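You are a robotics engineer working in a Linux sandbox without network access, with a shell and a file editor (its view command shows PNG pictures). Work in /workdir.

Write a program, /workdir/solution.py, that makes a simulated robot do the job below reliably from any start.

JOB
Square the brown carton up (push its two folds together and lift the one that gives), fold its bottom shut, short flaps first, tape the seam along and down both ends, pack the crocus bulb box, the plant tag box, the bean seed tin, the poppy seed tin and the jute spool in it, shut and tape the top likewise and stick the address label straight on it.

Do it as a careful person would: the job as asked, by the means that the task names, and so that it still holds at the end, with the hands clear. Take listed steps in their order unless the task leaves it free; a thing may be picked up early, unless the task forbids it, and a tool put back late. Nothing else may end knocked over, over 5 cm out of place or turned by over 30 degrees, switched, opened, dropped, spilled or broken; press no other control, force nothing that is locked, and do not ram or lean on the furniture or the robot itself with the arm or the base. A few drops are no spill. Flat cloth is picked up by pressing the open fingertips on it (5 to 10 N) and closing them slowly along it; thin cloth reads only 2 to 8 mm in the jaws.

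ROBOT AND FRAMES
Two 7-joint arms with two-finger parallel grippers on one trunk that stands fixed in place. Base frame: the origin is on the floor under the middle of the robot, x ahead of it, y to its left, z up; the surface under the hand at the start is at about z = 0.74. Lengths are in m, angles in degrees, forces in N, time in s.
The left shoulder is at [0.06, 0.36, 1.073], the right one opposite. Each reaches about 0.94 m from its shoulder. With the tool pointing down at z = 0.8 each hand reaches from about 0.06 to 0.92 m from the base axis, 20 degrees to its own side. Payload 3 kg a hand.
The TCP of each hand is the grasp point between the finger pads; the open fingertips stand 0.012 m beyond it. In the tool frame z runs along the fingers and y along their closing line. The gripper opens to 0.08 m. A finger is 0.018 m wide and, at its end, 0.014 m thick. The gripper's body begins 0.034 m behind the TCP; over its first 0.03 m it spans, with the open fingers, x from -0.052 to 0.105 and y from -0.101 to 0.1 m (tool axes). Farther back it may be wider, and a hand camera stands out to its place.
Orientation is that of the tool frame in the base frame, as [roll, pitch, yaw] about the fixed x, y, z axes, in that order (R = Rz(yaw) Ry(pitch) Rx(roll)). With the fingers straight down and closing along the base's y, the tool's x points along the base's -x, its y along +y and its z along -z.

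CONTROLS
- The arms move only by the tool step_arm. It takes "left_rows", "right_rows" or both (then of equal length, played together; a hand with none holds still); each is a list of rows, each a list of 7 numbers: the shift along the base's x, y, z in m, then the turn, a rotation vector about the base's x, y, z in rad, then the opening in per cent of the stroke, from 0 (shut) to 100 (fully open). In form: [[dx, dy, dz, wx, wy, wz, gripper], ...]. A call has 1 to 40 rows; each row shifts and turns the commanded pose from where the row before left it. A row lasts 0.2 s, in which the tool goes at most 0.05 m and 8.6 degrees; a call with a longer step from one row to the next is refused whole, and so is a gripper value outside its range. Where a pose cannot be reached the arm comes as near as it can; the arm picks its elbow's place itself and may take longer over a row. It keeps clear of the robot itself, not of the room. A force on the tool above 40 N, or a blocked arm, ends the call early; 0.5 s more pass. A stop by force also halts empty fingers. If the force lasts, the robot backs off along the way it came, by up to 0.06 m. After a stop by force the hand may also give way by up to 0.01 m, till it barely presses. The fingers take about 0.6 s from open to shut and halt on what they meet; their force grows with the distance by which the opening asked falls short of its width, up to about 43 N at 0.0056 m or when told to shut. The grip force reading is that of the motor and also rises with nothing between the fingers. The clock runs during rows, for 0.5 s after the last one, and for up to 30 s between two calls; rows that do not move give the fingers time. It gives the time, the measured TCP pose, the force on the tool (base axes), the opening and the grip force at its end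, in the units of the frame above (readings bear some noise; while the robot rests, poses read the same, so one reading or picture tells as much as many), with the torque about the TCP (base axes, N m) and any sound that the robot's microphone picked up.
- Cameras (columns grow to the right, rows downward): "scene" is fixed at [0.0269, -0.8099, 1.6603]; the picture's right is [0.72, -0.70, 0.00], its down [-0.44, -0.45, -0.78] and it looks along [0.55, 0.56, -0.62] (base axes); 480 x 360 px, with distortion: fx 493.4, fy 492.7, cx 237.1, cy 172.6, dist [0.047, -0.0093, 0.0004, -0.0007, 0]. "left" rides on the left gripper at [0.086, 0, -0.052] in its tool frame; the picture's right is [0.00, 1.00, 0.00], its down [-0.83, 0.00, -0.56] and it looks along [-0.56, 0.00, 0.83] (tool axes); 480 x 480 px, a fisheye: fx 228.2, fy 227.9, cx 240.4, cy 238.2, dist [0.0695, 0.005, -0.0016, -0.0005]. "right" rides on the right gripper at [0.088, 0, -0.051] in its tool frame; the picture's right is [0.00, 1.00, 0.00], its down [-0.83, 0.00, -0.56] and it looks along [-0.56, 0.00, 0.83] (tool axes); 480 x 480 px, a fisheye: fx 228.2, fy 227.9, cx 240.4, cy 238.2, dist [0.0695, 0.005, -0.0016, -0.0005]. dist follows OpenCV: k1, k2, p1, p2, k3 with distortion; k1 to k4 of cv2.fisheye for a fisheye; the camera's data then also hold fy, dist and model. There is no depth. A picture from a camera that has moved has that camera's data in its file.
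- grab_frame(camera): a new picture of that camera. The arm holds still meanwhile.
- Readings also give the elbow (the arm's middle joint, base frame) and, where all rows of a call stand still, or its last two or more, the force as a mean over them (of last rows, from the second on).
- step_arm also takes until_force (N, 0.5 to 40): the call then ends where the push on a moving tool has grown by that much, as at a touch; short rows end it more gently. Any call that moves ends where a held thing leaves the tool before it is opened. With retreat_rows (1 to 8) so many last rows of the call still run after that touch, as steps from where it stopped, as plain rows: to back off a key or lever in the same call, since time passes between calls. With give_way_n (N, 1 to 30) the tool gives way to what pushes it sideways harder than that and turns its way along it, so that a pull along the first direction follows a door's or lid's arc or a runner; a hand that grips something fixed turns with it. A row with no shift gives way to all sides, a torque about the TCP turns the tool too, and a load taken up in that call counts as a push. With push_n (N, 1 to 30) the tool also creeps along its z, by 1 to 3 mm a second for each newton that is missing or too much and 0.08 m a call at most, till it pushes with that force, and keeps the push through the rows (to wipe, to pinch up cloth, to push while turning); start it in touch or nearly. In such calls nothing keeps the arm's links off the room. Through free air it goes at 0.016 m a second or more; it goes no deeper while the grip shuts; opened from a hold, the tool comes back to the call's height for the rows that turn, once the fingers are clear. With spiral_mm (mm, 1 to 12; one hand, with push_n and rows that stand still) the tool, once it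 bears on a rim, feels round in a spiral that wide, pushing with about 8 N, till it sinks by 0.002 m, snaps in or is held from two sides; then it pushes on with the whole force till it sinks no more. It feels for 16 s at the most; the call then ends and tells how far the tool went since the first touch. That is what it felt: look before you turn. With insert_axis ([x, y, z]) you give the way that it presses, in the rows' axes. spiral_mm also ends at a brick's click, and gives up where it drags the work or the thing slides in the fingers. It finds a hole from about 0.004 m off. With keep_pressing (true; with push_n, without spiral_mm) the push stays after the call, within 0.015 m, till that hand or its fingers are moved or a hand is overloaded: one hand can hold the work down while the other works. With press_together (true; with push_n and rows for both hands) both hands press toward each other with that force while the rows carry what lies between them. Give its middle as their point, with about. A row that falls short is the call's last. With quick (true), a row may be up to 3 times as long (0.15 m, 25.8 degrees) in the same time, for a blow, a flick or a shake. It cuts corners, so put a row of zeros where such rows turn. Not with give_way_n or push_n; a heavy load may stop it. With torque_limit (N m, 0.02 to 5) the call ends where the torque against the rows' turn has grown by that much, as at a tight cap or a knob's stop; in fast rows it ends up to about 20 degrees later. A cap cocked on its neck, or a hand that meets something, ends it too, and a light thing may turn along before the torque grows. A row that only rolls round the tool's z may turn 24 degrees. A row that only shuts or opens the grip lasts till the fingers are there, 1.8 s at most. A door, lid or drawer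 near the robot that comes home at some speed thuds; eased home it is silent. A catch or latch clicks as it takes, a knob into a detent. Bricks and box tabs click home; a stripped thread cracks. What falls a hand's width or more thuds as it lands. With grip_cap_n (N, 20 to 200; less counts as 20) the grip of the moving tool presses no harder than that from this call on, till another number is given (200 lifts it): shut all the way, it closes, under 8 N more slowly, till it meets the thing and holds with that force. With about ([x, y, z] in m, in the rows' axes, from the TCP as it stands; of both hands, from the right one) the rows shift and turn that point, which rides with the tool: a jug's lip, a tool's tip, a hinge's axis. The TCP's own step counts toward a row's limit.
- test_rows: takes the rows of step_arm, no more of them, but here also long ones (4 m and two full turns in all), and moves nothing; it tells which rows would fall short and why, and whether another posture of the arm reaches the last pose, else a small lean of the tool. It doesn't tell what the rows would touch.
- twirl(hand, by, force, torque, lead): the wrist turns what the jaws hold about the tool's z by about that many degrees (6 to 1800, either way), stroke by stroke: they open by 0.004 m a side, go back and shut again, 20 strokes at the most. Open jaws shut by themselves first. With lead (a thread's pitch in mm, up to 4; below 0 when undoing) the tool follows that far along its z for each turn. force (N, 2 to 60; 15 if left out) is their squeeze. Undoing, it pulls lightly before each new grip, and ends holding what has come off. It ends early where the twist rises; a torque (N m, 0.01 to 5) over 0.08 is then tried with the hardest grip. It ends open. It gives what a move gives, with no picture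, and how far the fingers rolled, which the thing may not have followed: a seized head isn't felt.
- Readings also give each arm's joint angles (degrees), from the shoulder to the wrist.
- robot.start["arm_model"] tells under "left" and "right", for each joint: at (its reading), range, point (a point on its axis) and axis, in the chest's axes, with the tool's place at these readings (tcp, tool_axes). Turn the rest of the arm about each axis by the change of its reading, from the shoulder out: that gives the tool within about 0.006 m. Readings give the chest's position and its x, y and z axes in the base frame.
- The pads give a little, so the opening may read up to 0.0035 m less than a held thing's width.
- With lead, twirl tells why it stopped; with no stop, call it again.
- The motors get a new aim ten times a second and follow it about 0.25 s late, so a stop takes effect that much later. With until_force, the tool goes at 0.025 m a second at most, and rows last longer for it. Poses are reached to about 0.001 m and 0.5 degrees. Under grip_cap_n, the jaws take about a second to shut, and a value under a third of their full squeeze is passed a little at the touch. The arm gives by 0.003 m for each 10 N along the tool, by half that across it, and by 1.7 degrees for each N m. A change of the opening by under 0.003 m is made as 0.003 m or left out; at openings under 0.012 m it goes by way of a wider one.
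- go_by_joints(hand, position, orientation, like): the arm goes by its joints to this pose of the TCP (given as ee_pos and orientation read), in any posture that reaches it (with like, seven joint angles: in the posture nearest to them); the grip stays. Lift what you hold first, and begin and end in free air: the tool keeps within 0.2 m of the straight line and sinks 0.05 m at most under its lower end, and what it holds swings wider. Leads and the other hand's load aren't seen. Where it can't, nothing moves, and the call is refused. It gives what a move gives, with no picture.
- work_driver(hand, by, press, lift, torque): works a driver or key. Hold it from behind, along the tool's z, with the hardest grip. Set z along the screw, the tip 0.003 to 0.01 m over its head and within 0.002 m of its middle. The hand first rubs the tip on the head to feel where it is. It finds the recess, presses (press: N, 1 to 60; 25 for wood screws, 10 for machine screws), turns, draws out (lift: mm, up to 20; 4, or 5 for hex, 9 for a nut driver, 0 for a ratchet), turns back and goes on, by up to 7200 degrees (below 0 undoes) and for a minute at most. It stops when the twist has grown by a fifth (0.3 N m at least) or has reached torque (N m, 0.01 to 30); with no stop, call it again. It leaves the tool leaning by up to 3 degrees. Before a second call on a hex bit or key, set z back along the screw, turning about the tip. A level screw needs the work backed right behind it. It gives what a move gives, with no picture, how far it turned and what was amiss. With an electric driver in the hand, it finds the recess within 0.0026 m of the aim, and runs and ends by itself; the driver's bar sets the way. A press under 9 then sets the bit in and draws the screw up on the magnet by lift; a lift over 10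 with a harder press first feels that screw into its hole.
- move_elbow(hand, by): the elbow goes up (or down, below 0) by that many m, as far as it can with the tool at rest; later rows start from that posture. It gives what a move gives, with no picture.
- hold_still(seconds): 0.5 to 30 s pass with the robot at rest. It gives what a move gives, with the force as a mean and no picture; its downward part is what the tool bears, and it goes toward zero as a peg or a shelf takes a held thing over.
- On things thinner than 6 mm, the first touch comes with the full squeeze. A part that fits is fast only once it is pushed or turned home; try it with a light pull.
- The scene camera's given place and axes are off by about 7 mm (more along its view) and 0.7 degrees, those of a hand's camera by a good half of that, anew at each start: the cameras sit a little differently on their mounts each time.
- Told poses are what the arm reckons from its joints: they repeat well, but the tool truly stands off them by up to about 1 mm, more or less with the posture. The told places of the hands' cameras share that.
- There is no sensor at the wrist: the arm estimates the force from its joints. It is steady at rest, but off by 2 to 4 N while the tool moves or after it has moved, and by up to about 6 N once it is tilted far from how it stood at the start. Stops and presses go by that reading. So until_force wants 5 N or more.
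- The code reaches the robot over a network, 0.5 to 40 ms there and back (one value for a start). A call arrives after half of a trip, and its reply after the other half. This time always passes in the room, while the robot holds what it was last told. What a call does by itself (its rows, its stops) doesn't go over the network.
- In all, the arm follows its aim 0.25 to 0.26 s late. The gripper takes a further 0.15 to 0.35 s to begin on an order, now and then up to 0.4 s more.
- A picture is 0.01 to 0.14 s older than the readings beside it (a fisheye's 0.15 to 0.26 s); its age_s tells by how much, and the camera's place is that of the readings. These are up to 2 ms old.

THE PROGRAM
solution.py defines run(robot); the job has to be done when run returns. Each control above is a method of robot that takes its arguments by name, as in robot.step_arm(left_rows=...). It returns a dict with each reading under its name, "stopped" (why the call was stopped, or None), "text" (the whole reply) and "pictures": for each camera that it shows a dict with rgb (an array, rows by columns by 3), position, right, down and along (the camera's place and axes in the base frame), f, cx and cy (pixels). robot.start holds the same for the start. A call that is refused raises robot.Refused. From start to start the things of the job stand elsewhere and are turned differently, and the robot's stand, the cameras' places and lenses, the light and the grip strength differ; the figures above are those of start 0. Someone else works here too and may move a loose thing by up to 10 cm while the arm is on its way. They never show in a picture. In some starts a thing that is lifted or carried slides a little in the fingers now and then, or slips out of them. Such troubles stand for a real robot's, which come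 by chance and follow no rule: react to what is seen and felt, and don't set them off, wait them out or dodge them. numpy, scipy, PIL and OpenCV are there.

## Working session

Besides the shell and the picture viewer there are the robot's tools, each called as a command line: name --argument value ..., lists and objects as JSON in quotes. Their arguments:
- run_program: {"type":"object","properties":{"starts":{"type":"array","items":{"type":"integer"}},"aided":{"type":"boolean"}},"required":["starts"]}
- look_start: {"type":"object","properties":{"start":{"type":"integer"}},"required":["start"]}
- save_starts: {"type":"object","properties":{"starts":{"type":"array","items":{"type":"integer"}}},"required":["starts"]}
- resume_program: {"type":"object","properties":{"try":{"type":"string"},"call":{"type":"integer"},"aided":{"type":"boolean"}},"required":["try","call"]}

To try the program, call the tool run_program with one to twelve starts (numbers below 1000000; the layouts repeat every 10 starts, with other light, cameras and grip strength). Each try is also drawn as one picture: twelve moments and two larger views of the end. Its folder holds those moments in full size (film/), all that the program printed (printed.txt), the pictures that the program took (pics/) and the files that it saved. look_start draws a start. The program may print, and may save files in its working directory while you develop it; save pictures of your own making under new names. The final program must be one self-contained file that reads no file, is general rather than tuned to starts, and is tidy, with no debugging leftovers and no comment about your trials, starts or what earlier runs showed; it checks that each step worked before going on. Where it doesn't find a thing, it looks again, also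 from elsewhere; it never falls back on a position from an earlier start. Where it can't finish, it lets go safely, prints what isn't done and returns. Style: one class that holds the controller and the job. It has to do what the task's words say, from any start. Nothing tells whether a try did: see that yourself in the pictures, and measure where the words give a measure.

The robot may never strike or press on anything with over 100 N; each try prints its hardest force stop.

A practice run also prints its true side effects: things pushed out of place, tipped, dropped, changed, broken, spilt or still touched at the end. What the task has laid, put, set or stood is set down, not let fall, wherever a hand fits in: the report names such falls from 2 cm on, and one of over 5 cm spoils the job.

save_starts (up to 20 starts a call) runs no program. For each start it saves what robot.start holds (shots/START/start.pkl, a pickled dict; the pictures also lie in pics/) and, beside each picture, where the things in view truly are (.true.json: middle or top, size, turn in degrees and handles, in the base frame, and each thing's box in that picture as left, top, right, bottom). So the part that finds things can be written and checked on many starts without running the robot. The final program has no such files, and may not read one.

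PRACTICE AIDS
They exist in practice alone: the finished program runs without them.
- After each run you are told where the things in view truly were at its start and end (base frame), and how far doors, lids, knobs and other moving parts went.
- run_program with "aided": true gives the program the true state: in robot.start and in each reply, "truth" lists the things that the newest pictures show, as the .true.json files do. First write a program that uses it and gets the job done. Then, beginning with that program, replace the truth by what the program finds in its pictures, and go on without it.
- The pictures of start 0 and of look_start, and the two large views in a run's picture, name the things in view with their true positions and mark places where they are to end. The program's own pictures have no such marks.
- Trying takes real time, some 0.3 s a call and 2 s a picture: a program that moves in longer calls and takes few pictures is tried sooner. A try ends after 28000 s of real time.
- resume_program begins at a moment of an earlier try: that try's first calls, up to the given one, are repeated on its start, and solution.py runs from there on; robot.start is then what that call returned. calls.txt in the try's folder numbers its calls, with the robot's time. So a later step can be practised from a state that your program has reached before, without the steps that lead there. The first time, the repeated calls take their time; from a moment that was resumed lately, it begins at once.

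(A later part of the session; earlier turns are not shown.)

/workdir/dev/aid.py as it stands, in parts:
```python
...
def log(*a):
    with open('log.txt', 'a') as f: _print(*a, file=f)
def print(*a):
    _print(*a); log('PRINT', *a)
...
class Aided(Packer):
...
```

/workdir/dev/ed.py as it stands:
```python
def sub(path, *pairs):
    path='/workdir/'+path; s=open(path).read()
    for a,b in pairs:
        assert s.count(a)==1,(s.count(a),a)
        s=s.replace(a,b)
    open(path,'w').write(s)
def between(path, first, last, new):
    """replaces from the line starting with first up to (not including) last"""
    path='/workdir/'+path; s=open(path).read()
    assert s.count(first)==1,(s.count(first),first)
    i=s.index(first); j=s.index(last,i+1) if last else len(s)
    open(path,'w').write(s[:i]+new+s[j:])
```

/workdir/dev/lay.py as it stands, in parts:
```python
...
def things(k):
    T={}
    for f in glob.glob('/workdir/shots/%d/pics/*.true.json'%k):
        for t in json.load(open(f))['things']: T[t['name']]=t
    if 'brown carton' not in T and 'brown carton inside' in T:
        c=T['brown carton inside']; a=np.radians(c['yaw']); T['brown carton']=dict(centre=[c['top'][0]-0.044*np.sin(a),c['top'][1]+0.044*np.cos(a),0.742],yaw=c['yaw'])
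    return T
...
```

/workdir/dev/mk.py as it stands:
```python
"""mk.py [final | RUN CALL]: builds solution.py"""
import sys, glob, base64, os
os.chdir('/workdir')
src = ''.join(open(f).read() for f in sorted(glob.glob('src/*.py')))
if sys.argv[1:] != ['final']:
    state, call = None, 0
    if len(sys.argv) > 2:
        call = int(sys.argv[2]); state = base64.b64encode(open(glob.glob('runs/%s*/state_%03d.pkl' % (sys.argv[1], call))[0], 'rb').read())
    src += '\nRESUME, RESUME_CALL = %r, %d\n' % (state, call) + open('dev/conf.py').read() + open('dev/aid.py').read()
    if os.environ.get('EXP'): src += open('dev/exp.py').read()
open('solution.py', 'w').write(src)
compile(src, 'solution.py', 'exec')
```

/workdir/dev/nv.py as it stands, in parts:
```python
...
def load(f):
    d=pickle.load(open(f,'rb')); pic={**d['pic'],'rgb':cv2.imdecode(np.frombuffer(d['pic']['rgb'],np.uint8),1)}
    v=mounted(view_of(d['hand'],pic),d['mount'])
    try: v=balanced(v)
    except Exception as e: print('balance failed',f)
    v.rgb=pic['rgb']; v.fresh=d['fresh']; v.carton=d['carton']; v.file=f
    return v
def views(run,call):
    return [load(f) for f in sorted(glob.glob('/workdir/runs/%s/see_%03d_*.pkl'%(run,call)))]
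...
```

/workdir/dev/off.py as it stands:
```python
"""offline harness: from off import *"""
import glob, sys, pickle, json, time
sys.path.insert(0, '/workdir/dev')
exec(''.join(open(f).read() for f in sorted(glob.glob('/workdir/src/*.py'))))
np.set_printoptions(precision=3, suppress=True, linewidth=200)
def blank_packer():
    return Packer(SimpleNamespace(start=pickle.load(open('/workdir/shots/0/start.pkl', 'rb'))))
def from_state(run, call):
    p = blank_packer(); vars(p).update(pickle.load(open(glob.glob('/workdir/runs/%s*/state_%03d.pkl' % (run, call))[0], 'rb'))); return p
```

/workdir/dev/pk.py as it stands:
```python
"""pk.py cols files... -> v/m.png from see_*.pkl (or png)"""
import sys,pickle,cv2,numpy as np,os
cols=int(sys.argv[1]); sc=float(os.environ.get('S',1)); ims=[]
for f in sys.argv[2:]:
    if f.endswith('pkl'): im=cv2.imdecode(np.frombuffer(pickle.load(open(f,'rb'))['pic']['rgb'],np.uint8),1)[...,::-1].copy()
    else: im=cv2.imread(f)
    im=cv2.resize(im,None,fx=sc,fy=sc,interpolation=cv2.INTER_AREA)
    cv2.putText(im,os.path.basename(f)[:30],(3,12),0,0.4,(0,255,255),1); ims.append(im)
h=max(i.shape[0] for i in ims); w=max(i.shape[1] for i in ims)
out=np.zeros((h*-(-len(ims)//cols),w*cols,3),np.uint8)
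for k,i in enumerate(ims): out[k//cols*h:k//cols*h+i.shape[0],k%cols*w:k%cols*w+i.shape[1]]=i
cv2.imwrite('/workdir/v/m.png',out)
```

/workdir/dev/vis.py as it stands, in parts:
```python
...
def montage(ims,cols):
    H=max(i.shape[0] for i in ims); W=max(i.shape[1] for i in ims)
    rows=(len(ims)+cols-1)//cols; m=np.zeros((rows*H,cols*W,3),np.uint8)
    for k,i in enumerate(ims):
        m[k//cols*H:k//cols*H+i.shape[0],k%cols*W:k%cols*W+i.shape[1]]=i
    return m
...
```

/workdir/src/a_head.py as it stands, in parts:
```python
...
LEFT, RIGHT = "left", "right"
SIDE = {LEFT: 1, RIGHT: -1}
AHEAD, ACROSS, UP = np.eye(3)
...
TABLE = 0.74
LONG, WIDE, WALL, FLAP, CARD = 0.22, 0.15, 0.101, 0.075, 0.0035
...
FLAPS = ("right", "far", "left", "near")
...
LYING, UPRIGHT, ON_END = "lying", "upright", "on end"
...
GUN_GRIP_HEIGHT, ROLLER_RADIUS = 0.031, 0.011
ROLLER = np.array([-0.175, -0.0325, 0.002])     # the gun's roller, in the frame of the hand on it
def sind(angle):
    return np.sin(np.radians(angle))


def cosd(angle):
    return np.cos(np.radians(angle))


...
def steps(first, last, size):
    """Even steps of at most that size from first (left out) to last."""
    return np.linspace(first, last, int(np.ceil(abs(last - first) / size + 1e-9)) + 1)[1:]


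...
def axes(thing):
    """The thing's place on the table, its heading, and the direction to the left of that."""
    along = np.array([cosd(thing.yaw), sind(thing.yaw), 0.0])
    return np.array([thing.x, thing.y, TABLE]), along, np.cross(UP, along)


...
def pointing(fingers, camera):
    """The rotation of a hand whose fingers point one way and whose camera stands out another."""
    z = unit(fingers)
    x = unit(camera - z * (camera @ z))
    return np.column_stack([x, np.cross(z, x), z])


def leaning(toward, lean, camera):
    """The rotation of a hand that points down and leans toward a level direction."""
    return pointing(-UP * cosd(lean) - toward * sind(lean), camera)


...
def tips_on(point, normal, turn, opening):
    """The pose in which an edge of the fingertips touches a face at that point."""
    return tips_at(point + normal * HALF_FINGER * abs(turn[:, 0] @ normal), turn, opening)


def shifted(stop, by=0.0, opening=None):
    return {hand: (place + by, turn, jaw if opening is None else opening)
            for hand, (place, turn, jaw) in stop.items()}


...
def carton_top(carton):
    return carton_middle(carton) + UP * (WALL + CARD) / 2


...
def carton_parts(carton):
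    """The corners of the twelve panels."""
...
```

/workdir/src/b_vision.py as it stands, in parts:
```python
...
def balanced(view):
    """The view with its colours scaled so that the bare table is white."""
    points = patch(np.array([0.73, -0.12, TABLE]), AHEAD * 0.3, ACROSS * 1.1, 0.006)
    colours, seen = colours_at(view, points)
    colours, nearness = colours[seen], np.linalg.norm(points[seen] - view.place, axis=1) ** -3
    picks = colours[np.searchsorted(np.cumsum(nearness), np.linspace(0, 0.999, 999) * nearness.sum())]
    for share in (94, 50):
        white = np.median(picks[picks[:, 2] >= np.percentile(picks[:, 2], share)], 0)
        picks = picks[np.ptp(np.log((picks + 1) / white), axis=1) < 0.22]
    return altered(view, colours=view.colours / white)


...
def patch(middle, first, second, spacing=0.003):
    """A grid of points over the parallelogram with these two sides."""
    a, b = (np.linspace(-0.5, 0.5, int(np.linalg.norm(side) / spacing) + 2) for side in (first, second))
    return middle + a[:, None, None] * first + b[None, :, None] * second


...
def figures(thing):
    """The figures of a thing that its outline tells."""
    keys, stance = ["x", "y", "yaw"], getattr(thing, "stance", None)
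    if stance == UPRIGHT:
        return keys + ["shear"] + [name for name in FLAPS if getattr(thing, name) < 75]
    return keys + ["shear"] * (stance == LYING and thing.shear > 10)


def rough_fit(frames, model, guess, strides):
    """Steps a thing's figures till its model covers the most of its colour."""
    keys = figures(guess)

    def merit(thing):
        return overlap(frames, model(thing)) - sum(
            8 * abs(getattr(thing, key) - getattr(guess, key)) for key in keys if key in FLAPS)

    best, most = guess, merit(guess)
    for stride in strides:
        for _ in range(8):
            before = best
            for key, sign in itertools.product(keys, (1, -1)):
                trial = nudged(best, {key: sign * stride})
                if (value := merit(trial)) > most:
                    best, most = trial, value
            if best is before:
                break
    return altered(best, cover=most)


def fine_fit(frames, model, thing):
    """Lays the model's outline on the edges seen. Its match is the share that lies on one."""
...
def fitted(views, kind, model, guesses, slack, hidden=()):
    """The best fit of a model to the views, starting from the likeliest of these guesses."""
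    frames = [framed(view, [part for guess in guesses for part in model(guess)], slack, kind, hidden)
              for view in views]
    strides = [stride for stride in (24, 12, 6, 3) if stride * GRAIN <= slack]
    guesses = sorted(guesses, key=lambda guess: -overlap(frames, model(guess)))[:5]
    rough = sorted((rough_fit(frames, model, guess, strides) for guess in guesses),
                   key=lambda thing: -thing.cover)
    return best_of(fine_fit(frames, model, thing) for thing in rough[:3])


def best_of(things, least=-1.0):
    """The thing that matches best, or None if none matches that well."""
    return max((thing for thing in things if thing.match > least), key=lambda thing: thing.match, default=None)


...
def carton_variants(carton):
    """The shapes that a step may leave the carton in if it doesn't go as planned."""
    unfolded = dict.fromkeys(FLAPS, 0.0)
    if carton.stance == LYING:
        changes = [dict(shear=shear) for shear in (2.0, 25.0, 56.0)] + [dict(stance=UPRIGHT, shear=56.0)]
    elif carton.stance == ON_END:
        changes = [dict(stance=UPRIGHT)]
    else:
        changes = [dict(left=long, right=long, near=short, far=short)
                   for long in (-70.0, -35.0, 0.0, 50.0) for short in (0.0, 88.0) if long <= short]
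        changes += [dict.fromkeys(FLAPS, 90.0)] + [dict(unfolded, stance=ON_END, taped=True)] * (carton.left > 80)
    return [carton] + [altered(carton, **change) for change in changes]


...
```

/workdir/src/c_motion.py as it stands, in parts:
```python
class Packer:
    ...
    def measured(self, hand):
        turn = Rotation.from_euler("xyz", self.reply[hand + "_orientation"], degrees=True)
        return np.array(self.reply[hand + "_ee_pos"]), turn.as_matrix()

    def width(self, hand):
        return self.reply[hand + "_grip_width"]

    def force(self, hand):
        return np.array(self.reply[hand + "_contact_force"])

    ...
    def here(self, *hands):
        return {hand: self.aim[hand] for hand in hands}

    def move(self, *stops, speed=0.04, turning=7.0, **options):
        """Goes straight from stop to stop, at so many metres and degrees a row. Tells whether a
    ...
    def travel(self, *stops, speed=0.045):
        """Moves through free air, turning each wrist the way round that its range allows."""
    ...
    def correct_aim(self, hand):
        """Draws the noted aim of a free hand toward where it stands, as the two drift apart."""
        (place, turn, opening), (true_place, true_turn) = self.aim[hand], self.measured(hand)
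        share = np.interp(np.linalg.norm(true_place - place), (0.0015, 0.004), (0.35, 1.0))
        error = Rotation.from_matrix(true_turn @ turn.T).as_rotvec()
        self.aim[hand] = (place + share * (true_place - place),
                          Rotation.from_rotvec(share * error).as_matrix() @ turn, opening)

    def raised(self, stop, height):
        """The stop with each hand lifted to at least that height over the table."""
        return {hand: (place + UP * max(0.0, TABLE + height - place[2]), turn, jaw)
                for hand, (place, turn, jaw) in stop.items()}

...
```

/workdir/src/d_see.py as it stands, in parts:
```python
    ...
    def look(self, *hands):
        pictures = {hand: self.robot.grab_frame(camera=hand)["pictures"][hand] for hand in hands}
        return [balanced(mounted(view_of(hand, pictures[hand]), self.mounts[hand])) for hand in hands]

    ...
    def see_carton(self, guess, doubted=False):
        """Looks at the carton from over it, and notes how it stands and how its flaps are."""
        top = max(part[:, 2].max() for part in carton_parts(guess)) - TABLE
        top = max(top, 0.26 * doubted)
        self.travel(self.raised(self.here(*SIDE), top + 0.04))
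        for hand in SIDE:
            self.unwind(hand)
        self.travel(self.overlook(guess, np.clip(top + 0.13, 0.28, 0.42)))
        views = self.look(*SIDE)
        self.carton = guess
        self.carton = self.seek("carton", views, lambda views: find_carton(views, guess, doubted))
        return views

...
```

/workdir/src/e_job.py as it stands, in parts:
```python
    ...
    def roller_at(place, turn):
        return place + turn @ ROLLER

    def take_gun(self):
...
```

```bash
cd /workdir; cat dev/conf.py; cat dev/exp.py | head -40; cd dev; python3 - <<'E'
from ed import *
sub('src/b_vision.py',
 ('''        changes += [dict.fromkeys(FLAPS, 90.0)] + [dict(unfolded, stance=ON_END, taped=True)] * (carton.left > 80)
''','''        changes.append(dict.fromkeys(FLAPS, 90.0))
        if carton.left > 80 or carton.taped and carton.near < 20:
            changes.append(dict(unfolded, stance=ON_END, taped=True))
'''),
 ('''    return keys + ["shear"] * (stance == LYING and thing.shear > 10)
''','''    return keys + ["shear"] if stance == LYING and thing.shear > 10 else keys
'''),
 ('''def rough_fit(frames, model, guess, strides):
    """Steps a thing's figures till its model covers the most of its colour."""
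    keys = figures(guess)

''','''def rough_fit(frames, model, guess, strides, keys):
    """Steps these figures of a thing till its model covers the most of its colour."""
'''),
 ('''    rough = sorted((rough_fit(frames, model, guess, strides) for guess in guesses),
                   key=lambda thing: -thing.cover)
    return best_of(fine_fit(frames, model, thing) for thing in rough[:3])
''','''    rough = []
    for keys in {("x", "y", "yaw"), tuple(figures(guesses[0]))}:
        rough += sorted((rough_fit(frames, model, guess, strides, keys) for guess in guesses),
                        key=lambda thing: -thing.cover)[:3]
    return best_of(fine_fit(frames, model, thing) for thing in rough)
'''),
 ('''    points = patch(np.array([0.73, -0.12, TABLE]), AHEAD * 0.3, ACROSS * 1.1, 0.006)
''','''    points = patch(np.array([0.78, -0.12, TABLE]), AHEAD * 0.42, ACROSS * 1.2, 0.006)
'''))
sub('src/d_see.py',
 ('''        top = max(part[:, 2].max() for part in carton_parts(guess)) - TABLE
''','''        self.carton = guess
        top = max(part[:, 2].max() for part in carton_parts(guess)) - TABLE
'''),
 ('''        views = self.look(*SIDE)
        self.carton = guess
''','''        views = self.look(*SIDE)
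'''))
E
cd ..; tail -12 runs/076_start24/log.txt | cut -c1-200; tail -12 runs/076_start29/log.txt | cut -c1-200; python3 dev/pk.py 2 $(ls runs/076_start24/see* | tail -1) $(ls runs/076_start29/see* | tail -1); ls runs/076_start24/pics | tail -2;  ls runs/076_start29/pics | tail -2
```

```text
STEPS = 'survey open_tube stand_up square_tube fold_short_flaps fold_long_flaps tape_seam tip_on_end tip_upright spread_long_flaps raise_long_flaps pack_one stick_label turn_for_folding clear_lane push_aside check_seam tidy_gun recover'.split()
def PATCH(p):
    pass

def _work(s):
    s.survey()
    if s.carton.shear < 10: s.slide_blank()
    tube = s.carton; along = axes(tube)[1]
    def rep(tag):
        s.robot.fresh = {}; s.robot.grab_frame(camera='scene'); F = s.robot.fresh
        log('X', tag, 'F %.0f %.0f' % (s.force(LEFT) @ -along, s.force(RIGHT) @ along), [round(F[k]['now'], 1) for k in ('left wall', 'right wall', 'back wall') if k in F], F.get('brown carton', {}).get('tilt'))
    ready = s.on_folds(tube, 2, -0.008)
    s.hop(shifted(ready, UP * 0.08), 0.25); s.approach(ready)
    s.move(s.on_folds(tube, 2, 0.0125), speed=0.005); rep('pressed')
    s.move(*(s.on_folds(tube, a, 0.0125) for a in steps(2, 15, 2)), speed=0.005); rep('15')
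    s.wait(2); rep('w2')
    for q in (0.0135, 0.0145, 0.0155, 0.0165, 0.0175, 0.0185):
        if s.force(LEFT) @ -along < 14 or s.force(LEFT) @ -along > 36: break
        s.move(s.on_folds(tube, 15, q), speed=0.002); rep(q)
    s.wait(3); rep('w3')
    s.move(*(s.on_folds(tube, a, 0.0125) for a in steps(15, 25, 2)), speed=0.005); rep('25')
Aided.work = _work
MISHAP index 0 is out of bounds for axis 0 with size 0 [('clear_lane', 1524), ('move_good', 1791), ('move_good', 1509), ('look', 1781), ('look', 869), ('balanced', 330)]
EXC   File "solution.py", line 1781, in look
    views = Packer.look(s, *hands); st = traceback.extract_stack()
  File "solution.py", line 869, in look
    return [balanced(mounted(view_of(hand, pictures[hand]), self.mounts[hand])) for hand in hands]
            ~~~~~~~~^^^^^^^^^^^^^^^^^^^^^^^^^^^^^^^^^^^^^^^^^^^^^^^^^^^^^^^^^^^
  File "solution.py", line 330, in balanced
    picks = colours[np.searchsorted(np.cumsum(nearness), np.linspace(0, 0.999, 999) * nearness.sum())]
            ~~~~~~~^^^^^^^^^^^^^^^^^^^^^^^^^^^^^^^^^^^^^^^^^^^^^^^^^^^^^^^^^^^^^^^^^^^^^^^^^^^^^^^^^^^
IndexError: index 0 is out of bounds for axis 0 with size 0

END 28
MISHAP index 0 is out of bounds for axis 0 with size 0 [('pack_one', 1529), ('move_good', 1791), ('move_good', 1503), ('see_near', 946), ('look', 1781), ('look', 869), ('balanced', 330)]
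EXC   File "solution.py", line 1781, in look
    views = Packer.look(s, *hands); st = traceback.extract_stack()
  File "solution.py", line 869, in look
    return [balanced(mounted(view_of(hand, pictures[hand]), self.mounts[hand])) for hand in hands]
            ~~~~~~~~^^^^^^^^^^^^^^^^^^^^^^^^^^^^^^^^^^^^^^^^^^^^^^^^^^^^^^^^^^^
  File "solution.py", line 330, in balanced
    picks = colours[np.searchsorted(np.cumsum(nearness), np.linspace(0, 0.999, 999) * nearness.sum())]
            ~~~~~~~^^^^^^^^^^^^^^^^^^^^^^^^^^^^^^^^^^^^^^^^^^^^^^^^^^^^^^^^^^^^^^^^^^^^^^^^^^^^^^^^^^^
IndexError: index 0 is out of bounds for axis 0 with size 0

END 237
034_right.json
034_right.png
274_right.json
274_right.png
```

```bash
cd /workdir; ls runs/076_start24/pics | grep png | tail -5 | tr '\n' ' ';  ls runs/076_start29/pics | grep png| tail -5 | tr '\n' ' '; python3 dev/pk.py 3 $(ls runs/076_start24/pics/*png | tail -4 | head -2) $(ls runs/076_start29/pics/*png | tail -4 | head -1); grep -E '^  2[0-9] ' runs/076_start24/log.txt | cut -c1-120 | tail -3;  grep -E '^  23[0-9] ' runs/076_start29/log.txt | cut -c1-190 | tail -2
```

```text
029_right.png 031_right.png 032_scene.png 033_left.png 034_right.png 269_right.png 271_left.png 272_scene.png 273_left.png 274_right.png   21 put_down:852 t46 l [579,160,980] F[-2,0,-2] w60.5 j[21,8,0,123,0,49,40] 
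  22 move_good:1500 t54 l [639,220,1061] F[0,0,0] w79.4 j[15,9,-2,109,0,62,13] | r [932,-212,985] F[3,-1,1] w80.1 j[10,5
  24 move_good:1508 t56 r [932,-211,824] F[3,-1,0] w80.1 j[12,74,-8,51,-48,14,-105] 
  230 see_carton:928 t546 l [640,-17,1045] F[1,-1,-2] w79.6 j[18,28,19,84,-9,69,-52] | r [640,-256,1045] F[0,1,1] w79.9 j[-4,9,15,112,-3,60,-78] 
  233 move_good:1500 t551 l [928,215,985] F[-3,-1,-2] w79.6 j[9,54,0,61,-2,29,3] | r [640,-459,1060] F[1,2,1] w79.9 j[-11,7,1,111,0,62,-10] 
```

View /workdir/v/m.png

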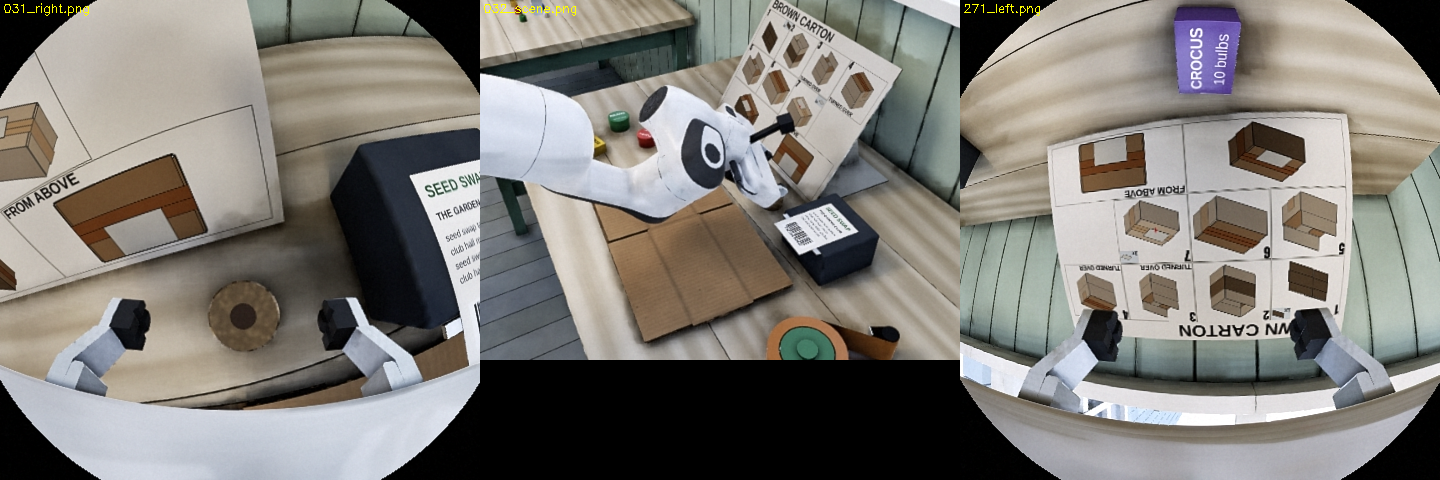

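save_starts --starts '[100,101,102,103,104,105,106,107,108,109,110,111,112,113,114,115,116,117,118,119]'

```text
shots/100: start.pkl, pics/000_scene.true.json, pics/000_right.true.json, pics/000_left.true.json
shots/101: start.pkl, pics/000_scene.true.json, pics/000_right.true.json, pics/000_left.true.json
shots/102: start.pkl, pics/000_scene.true.json, pics/000_right.true.json, pics/000_left.true.json
shots/103: start.pkl, pics/000_scene.true.json, pics/000_right.true.json, pics/000_left.true.json
shots/104: start.pkl, pics/000_scene.true.json, pics/000_right.true.json, pics/000_left.true.json
shots/105: start.pkl, pics/000_scene.true.json, pics/000_right.true.json, pics/000_left.true.json
shots/106: start.pkl, pics/000_scene.true.json, pics/000_right.true.json, pics/000_left.true.json
shots/107: start.pkl, pics/000_scene.true.json, pics/000_right.true.json, pics/000_left.true.json
shots/108: start.pkl, pics/000_scene.true.json, pics/000_right.true.json, pics/000_left.true.json
shots/109: start.pkl, pics/000_scene.true.json, pics/000_right.true.json, pics/000_left.true.json
shots/110: start.pkl, pics/000_scene.true.json, pics/000_right.true.json, pics/000_left.true.json
shots/111: start.pkl, pics/000_scene.true.json, pics/000_right.true.json, pics/000_left.true.json
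shots/112: start.pkl, pics/000_scene.true.json, pics/000_right.true.json, pics/000_left.true.json
shots/113: start.pkl, pics/000_scene.true.json, pics/000_right.true.json, pics/000_left.true.json
shots/114: start.pkl, pics/000_scene.true.json, pics/000_right.true.json, pics/000_left.true.json
shots/115: start.pkl, pics/000_scene.true.json, pics/000_right.true.json, pics/000_left.true.json
shots/116: start.pkl, pics/000_scene.true.json, pics/000_right.true.json, pics/000_left.true.json
shots/117: start.pkl, pics/000_scene.true.json, pics/000_right.true.json, pics/000_left.true.json
shots/118: start.pkl, pics/000_scene.true.json, pics/000_right.true.json, pics/000_left.true.json
shots/119: start.pkl, pics/000_scene.true.json, pics/000_right.true.json, pics/000_left.true.json
```

```bash
cd /workdir; cat dev/lay.py | head -30
```

```text
import json,glob,numpy as np,cv2
from vis import montage,save
def things(k):
    T={}
    for f in glob.glob('/workdir/shots/%d/pics/*.true.json'%k):
        for t in json.load(open(f))['things']: T[t['name']]=t
    if 'brown carton' not in T and 'brown carton inside' in T:
        c=T['brown carton inside']; a=np.radians(c['yaw']); T['brown carton']=dict(centre=[c['top'][0]-0.044*np.sin(a),c['top'][1]+0.044*np.cos(a),0.742],yaw=c['yaw'])
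    return T
if __name__=='__main__':
  ims=[]
  for k in range(10):
    T={**things(k+10),**things(k)}; im=np.full((260,440,3),255,np.uint8); s=380
    P=lambda p:(int((0.42-p[1])*s),int((1.12-p[0])*s))
    for x in np.arange(0.5,1.11,0.1): cv2.line(im,P((x,1)),P((x,-1)),(220,220,220)); cv2.putText(im,'%.1f'%x,(0,P((x,0))[1]),0,0.3,(0,0,0))
    for y in np.arange(-0.7,0.41,0.1): cv2.line(im,P((0.4,y)),P((1.2,y)),(220,220,220) if abs(y)>0.01 else (120,120,120))
    def rect(c,sz,yaw,col):
        a=np.radians(yaw); e=np.array([np.cos(a),np.sin(a)]); f=np.array([-e[1],e[0]])
        cv2.polylines(im,[np.array([P(np.array(c[:2])+e*i*sz[0]/2+f*j*sz[1]/2) for i,j in((1,1),(1,-1),(-1,-1),(-1,1))])],True,col,2)
    for n,col in(('crocus bulb box',(150,0,200)),('plant tag box',(220,200,0)),('bean seed tin',(0,150,0)),('poppy seed tin',(255,0,0)),('jute spool',(100,60,0)),('address label',(0,0,0)),('green tape gun',(0,200,200)),('label feeder',(0,0,120)),('carton leaflet',(90,90,90))):
        if n in T: rect(T[n]['centre'],T[n]['size'],T[n]['yaw'],col)
    c=T['brown carton']; a=np.radians(c['yaw']); rect(np.array(c['centre'][:2])+0.075*np.array([np.cos(a),np.sin(a)]),(0.37,0.25),c['yaw'],(200,130,60))
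    cv2.putText(im,str(k),(200,20),0,0.7,(0,0,0),2); ims.append(im)
  save('m',montage(ims,3))
```

```bash
cd /workdir/dev; sed -i 's/for k in range(10):/for k in map(int,sys.argv[1:]):/; s/T={\*\*things(k+10),\*\*things(k)}/T=things(k)/; s/^import json/import sys,json/; s/montage(ims,3)/montage(ims,4)/' lay.py; python3 lay.py 0 10 100 110 4 14 104 114 7 17 107 117 9 19 109 119; python3 - <<'E'
from lay import *
print(sorted(things(100)))
for k in (0,100,110,104,107,117):
    T=things(k); print(k,[(n,np.round(T[n]['centre'],3).tolist(),np.round(T[n]['size'],3).tolist(),T[n]['yaw'],T[n].get('tilt')) for n in T if 'leaf' in n])
E
```

```text
['address label', 'bean seed tin', 'brown carton', 'brown carton back bottom flap', 'brown carton back top flap', 'brown carton back wall', 'brown carton front bottom flap', 'brown carton front top flap', 'brown carton inside', 'brown carton left bottom flap', 'brown carton left wall', 'crocus bulb box', 'green tape gun', 'jute spool', 'plant tag box', 'poppy seed tin']
0 []
100 []
110 []
104 []
107 []
117 []
```

View /workdir/v/m.png

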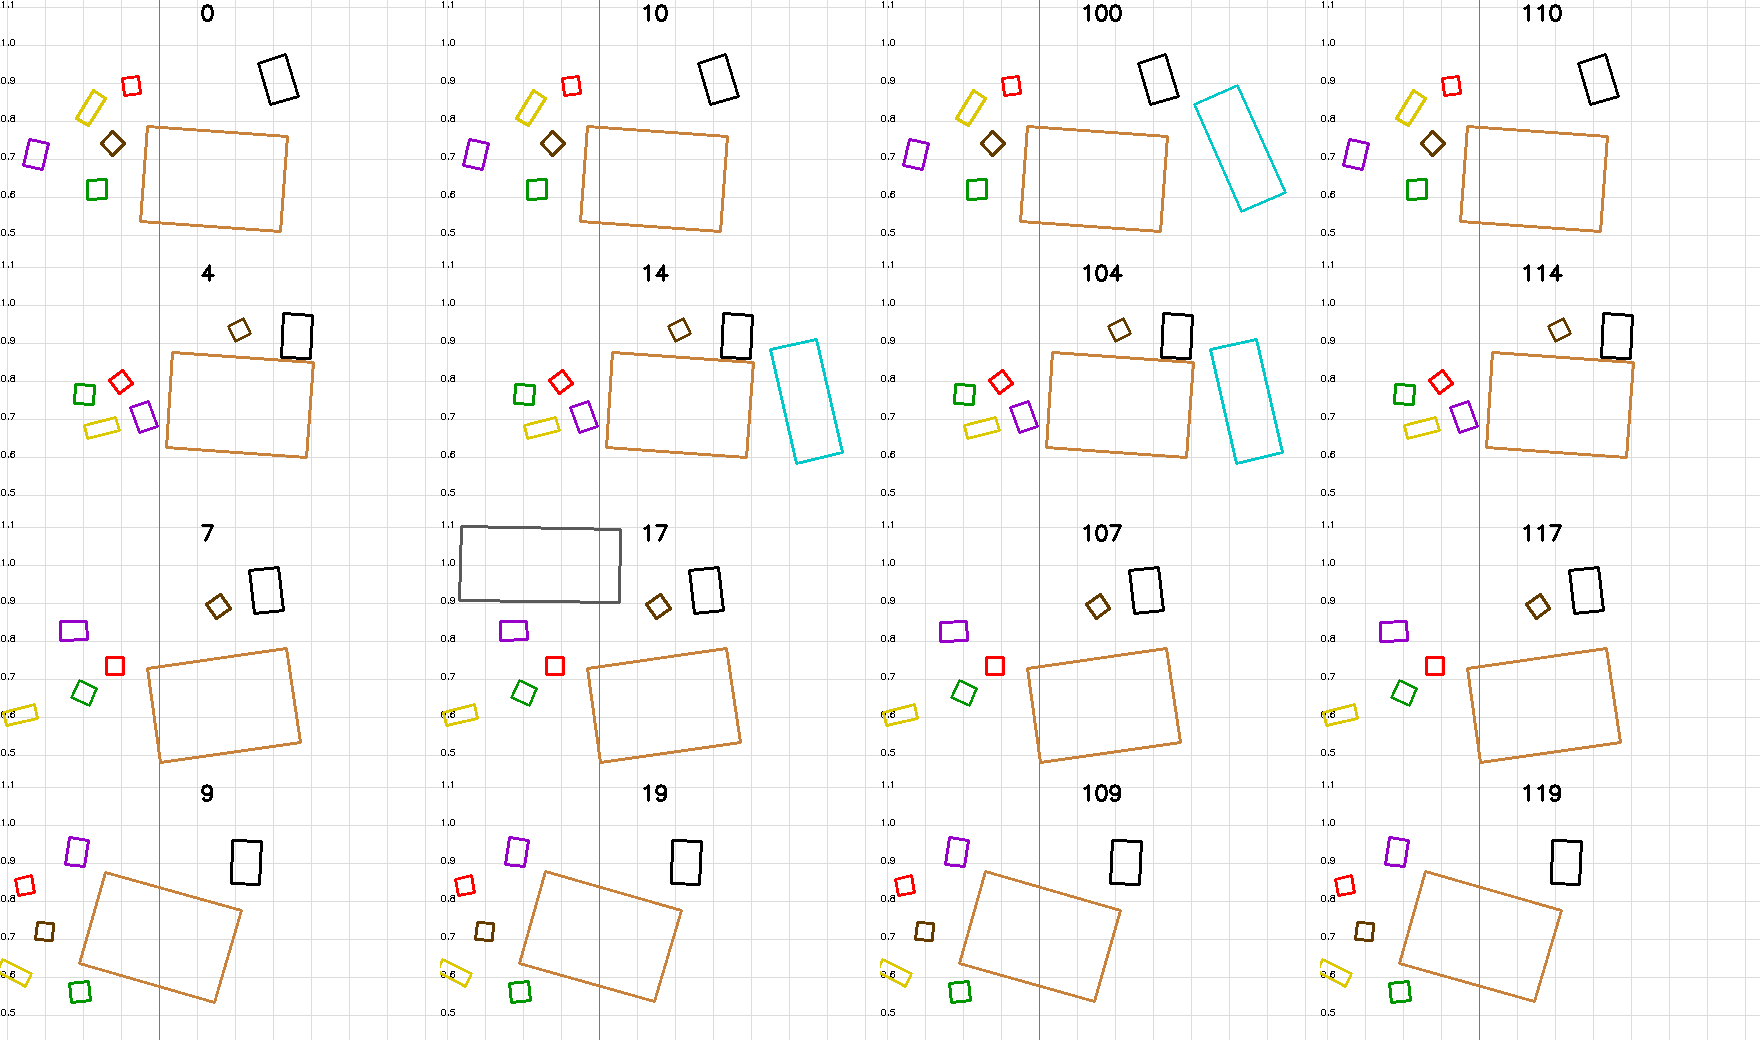

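```bash
cd /workdir
cat > dev/exp.py <<'E'

def _work(s):
    carton = s.carton
    _, along, left = axes(carton)
    top, end, leg = carton_top(carton), LONG / 2 + CARD, 0.054
    def roller(ahead, height, slope, aside=0.0):
        turn = pointing(left, UP * sind(slope) - along * cosd(slope))
        return {RIGHT: (top + along * ahead + left * aside + UP * height - turn @ ROLLER, turn, 0)}
    def rep(tag, peek=False):
        g = s.roller_at(*s.measured(RIGHT)) - s.roller_at(*s.aim[RIGHT][:2])
        B = np.array([along, left, UP])
        line = '%s give %s at %.1f FR %s Tq %.2f FL %s w%.1f %s' % (tag, np.round(B @ g * 1000, 1), ((s.roller_at(*s.measured(RIGHT)) - top0) @ along - end) * 1000, np.round(B @ s.force(RIGHT), 1), np.array(s.reply['right_torque']) @ left, np.round(B @ s.force(LEFT), 1), s.width(RIGHT) * 1000, [l for l in s.reply['text'].splitlines() if l.startswith('heard')])
        if peek:
            s.robot.fresh = {}; s.robot.grab_frame(camera='scene'); F = s.robot.fresh
            line += ' ' + ' '.join('%s %s t%.1f' % (k, np.round(B @ (np.array(F[k]['centre']) - top0) * 1000, 1), F[k]['tilt']) for k in ('brown carton', 'right wall') if k in F)
        log('X', line)
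    top0 = top
    for h in SIDE: s.correct_aim(h)
    opening = np.interp(min(carton.left, carton.right), (37, 53), (100, 55))
    holding = {LEFT: tips_on(top - along * 0.085 - UP * 0.009, UP, leaning(-along, 20, -along), opening)}
    s.travel(shifted(holding, UP * 0.09)); rep('over', True)
    s.move(holding, speed=0.007); rep('held', True)
    s.take_gun(); log('X grip force', s.reply['right_finger_force'])
    s.move(shifted(s.here(RIGHT), UP * 0.04), speed=0.012)
    s.travel(s.raised(s.here(RIGHT), 0.3), roller(0.12, 0.1, 70, -0.15), roller(end + 0.035, 0.05, 95), speed=0.03)
    s.move(roller(end + 0.03, -leg, 100), speed=0.02); rep('free', True)
    s.move(roller(end + 0.005, -leg, 100), speed=0.004); rep('touch', True)
    top = top + along * ((s.roller_at(*s.measured(RIGHT)) - top) @ along - end - ROLLER_RADIUS)
    s.move(roller(end + 0.003, -leg, 100), speed=0.005); rep('press', True)
    for z in steps(-leg, 0, 0.009):
        s.move(roller(end + 0.003, z, 100), speed=0.005); rep('z%.0f' % (z * 1000), True)
    for a in (30, 60, 90):
        s.move(roller(end - 0.004 + 0.007 * cosd(a), 0.007 * sind(a), 100 - a / 3), speed=0.004); rep('a%d' % a, True)
Aided.work = _work
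E
EXP=1 python3 dev/mk.py 076_start20 92
```

```text
(no output)
```

resume_program --try "076_start20" --call 92 --aided true

```text
start 20: the program ran to its end; ended at 245 s after 5 calls; force stops 0; side effects: none; picture: runs/078_start20/film.png
truly, at the start (base frame, m): brown carton middle [0.654, -0.068, 0.742], turned -94.0 degrees; crocus bulb box middle [0.714, 0.325, 0.76], turned -13.0 degrees; brown carton inside top [0.61, -0.065, 0.818], turned -94.0 degrees; plant tag box middle [0.835, 0.181, 0.752], turned -32.0 degrees; bean seed tin middle [0.621, 0.165, 0.756], turned -88.0 degrees; poppy seed tin middle [0.894, 0.074, 0.754], turned -84.0 degrees; jute spool middle [0.742, 0.123, 0.76], turned 45.0 degrees; address label middle [0.91, -0.312, 0.815], turned -73.0 degrees; brown carton back wall middle [0.643, -0.218, 0.751], turned to 178.0 degrees (shut 90.0, open 0.0); brown carton back bottom flap middle [0.554, -0.211, 0.751], turned to 0.0 degrees (shut 90.0, open 0.0); brown carton right wall middle [0.64, -0.253, 0.744], turned to 2.0 degrees (shut 90.0, open 0.0); brown carton right bottom flap middle [0.555, -0.246, 0.744], turned to -0.0 degrees (shut 90.0, open 0.0); brown carton back top flap middle [0.731, -0.224, 0.751], turned to 0.0 degrees (shut 90.0, open 0.0); brown carton right top flap middle [0.725, -0.259, 0.744], turned to -0.0 degrees (shut 90.0, open 0.0); brown carton front bottom flap middle [0.565, -0.062, 0.742], turned to 0.0 degrees (shut 90.0, open 0.0); brown carton left wall middle [0.657, -0.033, 0.748], turned to 2.0 degrees (shut 90.0, open 0.0)
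truly, at the end (base frame, m): brown carton middle [0.614, -0.214, 0.866], turned -16.0 degrees; crocus bulb box middle [0.714, 0.325, 0.76], turned -13.0 degrees; brown carton inside top [0.635, -0.141, 0.911], turned -16.0 degrees; plant tag box middle [0.835, 0.181, 0.752], turned -32.0 degrees; bean seed tin middle [0.621, 0.165, 0.756], turned -88.0 degrees; poppy seed tin middle [0.894, 0.074, 0.754], turned -84.0 degrees; jute spool middle [0.742, 0.123, 0.76], turned 45.0 degrees; address label middle [0.91, -0.312, 0.815], turned -73.0 degrees; brown carton left bottom flap middle [0.567, -0.123, 0.912], turned to 91.7 degrees (shut 90.0, open 0.0); brown carton front bottom flap middle [0.623, -0.185, 0.94], turned to 53.1 degrees (shut 90.0, open 0.0); brown carton back bottom flap middle [0.654, -0.098, 0.94], turned to 53.1 degrees (shut 90.0, open 0.0); brown carton left wall middle [0.531, -0.111, 0.866], turned to 87.5 degrees (shut 90.0, open 0.0); brown carton back wall middle [0.662, -0.068, 0.866], turned to 92.5 degrees (shut 90.0, open 0.0); brown carton right bottom flap middle [0.71, -0.16, 0.914], turned to 88.8 degrees (shut 90.0, open 0.0); brown carton left top flap middle [0.531, -0.111, 0.782], turned to 0.0 degrees (shut 90.0, open 0.0); brown carton right wall middle [0.746, -0.172, 0.866], turned to 87.5 degrees (shut 90.0, open 0.0)
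truly, parts that move: brown carton back wall turns from 90 (shut) to 0 (open) degrees: 178 at the start, 46.2 to 178 on the way, 92.5 at the end; brown carton back bottom flap turns from 90 (shut) to 0 (open) degrees: 0 at the start, -61.5 to 90.3 on the way, 53.1 at the end; brown carton right wall turns from 90 (shut) to 0 (open) degrees: 2 at the start, 2 to 133.8 on the way, 87.5 at the end; brown carton right bottom flap turns from 90 (shut) to 0 (open) degrees: -0 at the start, -0 to 145.7 on the way, 88.8 at the end; brown carton back top flap turns from 90 (shut) to 0 (open) degrees: 0 at the start, 0 to 1.1 on the way, 0.7 at the end; brown carton right top flap turns from 90 (shut) to 0 (open) degrees: -0 at the start, -0 to 0.1 on the way, 0.1 at the end; brown carton front bottom flap turns from 90 (shut) to 0 (open) degrees: 0 at the start, -61.3 to 90.3 on the way, 53.1 at the end; brown carton left wall turns from 90 (shut) to 0 (open) degrees: 2 at the start, 2 to 133.8 on the way, 87.5 at the end
```

```bash
cd /workdir; ls runs | tail -3; cut -c1-260 runs/078_start20/log.txt | tail -20
```

```text
076_start28
076_start29
078_start20
  93 _work:1842 t245 l [552,-116,1013] F[1,0,0] w43.8 j[28,20,18,107,-25,38,45] 
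EXC   File "solution.py", line 1842, in _work
    s.travel(shifted(holding, UP * 0.09)); rep('over', True)
                                           ~~~^^^^^^^^^^^^^^
  File "solution.py", line 1836, in rep
    line += ' ' + ' '.join('%s %s t%.1f' % (k, np.round(B @ (np.array(F[k]['centre']) - top0) * 1000, 1), F[k]['tilt']) for k in ('brown carton', 'right wall') if k in F)
                  ~~~~~~~~^^^^^^^^^^^^^^^^^^^^^^^^^^^^^^^^^^^^^^^^^^^^^^^^^^^^^^^^^^^^^^^^^^^^^^^^^^^^^^^^^^^^^^^^^^^^^^^^^^^^^^^^^^^^^^^^^^^^^^^^^^^^^^^^^^^^^^^^^^^^^^^^
  File "solution.py", line 1836, in <genexpr>
    line += ' ' + ' '.join('%s %s t%.1f' % (k, np.round(B @ (np.array(F[k]['centre']) - top0) * 1000, 1), F[k]['tilt']) for k in ('brown carton', 'right wall') if k in F)
                                                                                                          ~~~~^^^^^^^^
KeyError: 'tilt'

END 97
```

```bash
cd /workdir; sed -i "s/F\[k\]\['tilt'\]/F[k].get('tilt', -1)/" dev/exp.py; EXP=1 python3 dev/mk.py 076_start20 92
```

```text
(no output)
```

resume_program --try "076_start20" --call 92 --aided true

```text
start 20: the program ran to its end; ended at 286 s after 38 calls; force stops 0; side effects: seed carton back bottom is still touched; seed carton front bottom is still touched; sp gun is still touched; picture: runs/079_start20/film.png
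truly, at the start (base frame, m): brown carton middle [0.654, -0.068, 0.742], turned -94.0 degrees; crocus bulb box middle [0.714, 0.325, 0.76], turned -13.0 degrees; brown carton inside top [0.61, -0.065, 0.818], turned -94.0 degrees; plant tag box middle [0.835, 0.181, 0.752], turned -32.0 degrees; bean seed tin middle [0.621, 0.165, 0.756], turned -88.0 degrees; poppy seed tin middle [0.894, 0.074, 0.754], turned -84.0 degrees; jute spool middle [0.742, 0.123, 0.76], turned 45.0 degrees; address label middle [0.91, -0.312, 0.815], turned -73.0 degrees; brown carton back wall middle [0.643, -0.218, 0.751], turned to 178.0 degrees (shut 90.0, open 0.0); brown carton back bottom flap middle [0.554, -0.211, 0.751], turned to 0.0 degrees (shut 90.0, open 0.0); brown carton right wall middle [0.64, -0.253, 0.744], turned to 2.0 degrees (shut 90.0, open 0.0); brown carton right bottom flap middle [0.555, -0.246, 0.744], turned to -0.0 degrees (shut 90.0, open 0.0); brown carton back top flap middle [0.731, -0.224, 0.751], turned to 0.0 degrees (shut 90.0, open 0.0); brown carton right top flap middle [0.725, -0.259, 0.744], turned to -0.0 degrees (shut 90.0, open 0.0); brown carton front bottom flap middle [0.565, -0.062, 0.742], turned to 0.0 degrees (shut 90.0, open 0.0); brown carton left wall middle [0.657, -0.033, 0.748], turned to 2.0 degrees (shut 90.0, open 0.0)
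truly, at the end (base frame, m): brown carton middle [0.614, -0.215, 0.866], turned -16.0 degrees; crocus bulb box middle [0.714, 0.325, 0.76], turned -13.0 degrees; brown carton inside top [0.635, -0.141, 0.911], turned -16.0 degrees; plant tag box middle [0.835, 0.181, 0.752], turned -32.0 degrees; bean seed tin middle [0.621, 0.165, 0.756], turned -88.0 degrees; poppy seed tin middle [0.894, 0.074, 0.754], turned -84.0 degrees; jute spool middle [0.742, 0.123, 0.76], turned 45.0 degrees; address label middle [0.91, -0.312, 0.815], turned -73.0 degrees; brown carton left bottom flap middle [0.567, -0.123, 0.912], turned to 91.7 degrees (shut 90.0, open 0.0); green tape gun middle [0.738, -0.165, 1.08], turned 17.0 degrees; brown carton left wall middle [0.53, -0.111, 0.866], turned to 87.4 degrees (shut 90.0, open 0.0); brown carton front bottom flap middle [0.624, -0.178, 0.917], turned to 90.3 degrees (shut 90.0, open 0.0); brown carton back bottom flap middle [0.652, -0.106, 0.917], turned to 90.3 degrees (shut 90.0, open 0.0); brown carton back wall middle [0.662, -0.069, 0.866], turned to 92.6 degrees (shut 90.0, open 0.0); brown carton left top flap middle [0.53, -0.111, 0.782], turned to 0.0 degrees (shut 90.0, open 0.0); brown carton right bottom flap middle [0.709, -0.16, 0.913], turned to 90.1 degrees (shut 90.0, open 0.0)
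truly, parts that move: brown carton back wall turns from 90 (shut) to 0 (open) degrees: 178 at the start, 92.5 to 178 on the way, 92.6 at the end; brown carton back bottom flap turns from 90 (shut) to 0 (open) degrees: 0 at the start, 0 to 90.3 on the way, 90.3 at the end; brown carton right wall turns from 90 (shut) to 0 (open) degrees: 2 at the start, 2 to 87.5 on the way, 87.5 at the end; brown carton right bottom flap turns from 90 (shut) to 0 (open) degrees: -0 at the start, -0 to 90.1 on the way, 90.1 at the end; brown carton back top flap turns from 90 (shut) to 0 (open) degrees: 0 at the start, 0 to 0.7 on the way, 0.6 at the end; brown carton right top flap turns from 90 (shut) to 0 (open) degrees: -0 at the start, -0 to -0 on the way, -0 at the end; brown carton front bottom flap turns from 90 (shut) to 0 (open) degrees: 0 at the start, 0 to 90.3 on the way, 90.3 at the end; brown carton left wall turns from 90 (shut) to 0 (open) degrees: 2 at the start, 2 to 87.5 on the way, 87.4 at the end
```

```bash
cd /workdir; grep -E '^(X|EXC|MISHAP|.*Error)' runs/$(ls runs | tail -1)/log.txt | sed 's/  */ /g; s/brown carton/C/; s/right wall/W/' | cut -c1-200
```

```text
X over give [ 0.6 -0.5 -0.1] at -97.4 FR [ 0.6 -0.3 0.8] Tq 0.16 FL [0.8 0.8 0.1] w79.7 [] C [ -0.9 -75.8 -51.7] t90.0 W [112.6 3.6 -51.7] t-1.0
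X held give [ 0.3 -0.4 -0.1] at -97.7 FR [ 0.7 0.1 -0.1] Tq 0.16 FL [-0.6 0. 17.8] w79.7 [] C [ -0.6 -76.7 -51.7] t90.0
X grip force 21.6
X free give [ 0.9 -1.8 -0.1] at 30.9 FR [ 2.2 -1.1 -0.3] Tq -0.11 FL [-1.6 0. 17.3] w22.1 [] C [ -0.6 -76.7 -51.7] t90.0
X touch give [ 4.1 -0.7 -0.3] at 9.1 FR [ 5.4 -1.2 -1.8] Tq -0.80 FL [-2.1 0.4 17.3] w22.2 [] C [ -0.6 -76.7 -50.7] t90.0
X press give [ 3.8 -0.9 -0. ] at 4.9 FR [ 6.4 -4. -2.6] Tq -0.81 FL [-1.9 0.1 17.4] w22.7 [] C [ -0.6 -76.7 -51.7] t90.0
X z-46 give [ 3.5 -0.9 -1.4] at 4.6 FR [ 6.6 -3.7 -3.5] Tq -0.73 FL [-2.5 0.6 17.8] w22.7 [] C [ -0.6 -76.7 -50.7] t90.0
X z-39 give [ 3.6 -0.9 0.2] at 4.7 FR [ 5.8 -1.7 -2.1] Tq -0.73 FL [-2.3 0.4 18. ] w22.7 [] C [ -0.6 -76.7 -50.7] t90.0
X z-31 give [ 3.4 -1.2 -0.7] at 4.5 FR [ 7.4 -1.8 -3. ] Tq -0.85 FL [-2.5 0.6 17.2] w22.7 [] C [ -0.6 -76.7 -50.7] t90.0
X z-23 give [ 3.3 -1.2 -1. ] at 4.4 FR [ 5.5 -2.8 -2.3] Tq -0.94 FL [-2.7 0.3 17.9] w22.7 [] C [ -0.6 -76.7 -50.7] t90.0
X z-15 give [ 3. -1. -0.3] at 4.1 FR [ 5.5 -1. -2.3] Tq -0.98 FL [-3.2 0.4 18.2] w22.7 [] C [ -0.6 -76.7 -50.7] t90.0
X z-8 give [ 3.1 -1.1 -0.2] at 4.2 FR [ 5.9 -2.2 -2.4] Tq -0.92 FL [-3.5 0.4 18.1] w22.7 [] C [ -0.6 -76.7 -50.7] t90.0
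X z0 give [ 0.4 -0.5 1.1] at 1.5 FR [ 4.2 -2.4 -0.2] Tq -0.56 FL [-1.4 -0.1 17. ] w22.6 [] C [ -0.6 -76.7 -51.7] t90.0
X a30 give [ 0.4 -0.5 1.4] at 0.6 FR [ 6.3 -0.9 1.4] Tq -0.70 FL [-2.6 -0.9 18.2] w22.2 [] C [ -0.6 -76.7 -51.7] t90.0
X a60 give [ 0.1 -0. 0.5] at -2.3 FR [ 1.5 -2.1 0.9] Tq -0.15 FL [-1.3 -1. 16.8] w22.1 [] C [ -0.6 -76.7 -51.7] t90.0
X a90 give [-0.8 -1.1 0.2] at -6.7 FR [ 3. -2. -0.4] Tq -0.22 FL [-2.1 -0.9 17.5] w22.1 [] C [ -0.6 -76.7 -51.7] t90.0
```

```bash
cd /workdir; grep -n 'finger_force' dev/*.py | cut -c1-200 | head -5; grep -h -m3 -E 'w ?22\.' runs/030*/log.txt runs/064*/log.txt | cut -c1-220; ls runs/079_start20 runs/079_start20/pics | head -20 | tr '\n' ' '; python3 - <<'E'
import pickle,re
for k in (0,1,2,3,10,100,101,102,103,110):
    s=pickle.load(open('/workdir/shots/%d/start.pkl'%k,'rb')); print(k,[x for x in s if 'arm' not in x and not x.startswith(('left','right'))] if k==0 else '',s['right_finger_force'],end=';')
E
```

```text
dev/base.py:31:            s.grip[h]=0 if s.last[h+'_finger_force']>8 else min(100,max(0,w/0.08*100))
dev/exp.py:23:    s.take_gun(); log('X grip force', s.reply['right_finger_force'])
  95 take_gun:635 t229 r [688,-627,772] F[-1,2,0] w22.1 j[-10,49,-14,93,16,41,-25] 
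  96 take_gun:638 t230 r [688,-627,811] F[-1,2,-2] w22.1 j[-8,45,-17,94,17,44,-25] 
  97 tape_seam:674 t238 r [826,-199,1150] F[1,2,-3] w22.1 j[0,36,-2,80,98,78,69] 
runs/079_start20: calls.txt film film.png log.txt pics printed.txt see_098_see_near_right.pkl solution.py  runs/079_start20/pics: 117_right.json 117_right.png 119_scene.json 119_scene.png 121_scene.json 121_scene.png 123_right.json 123_right.png 132_scene.json 0 ['stopped', 'text', 'time', 'chest position', 'chest axes', 'pictures'] 0.0;1  0.0;2  0.1;3  0.1;10  0.0;100  0.1;101  0.1;102  0.0;103  0.0;110  0.2;
```

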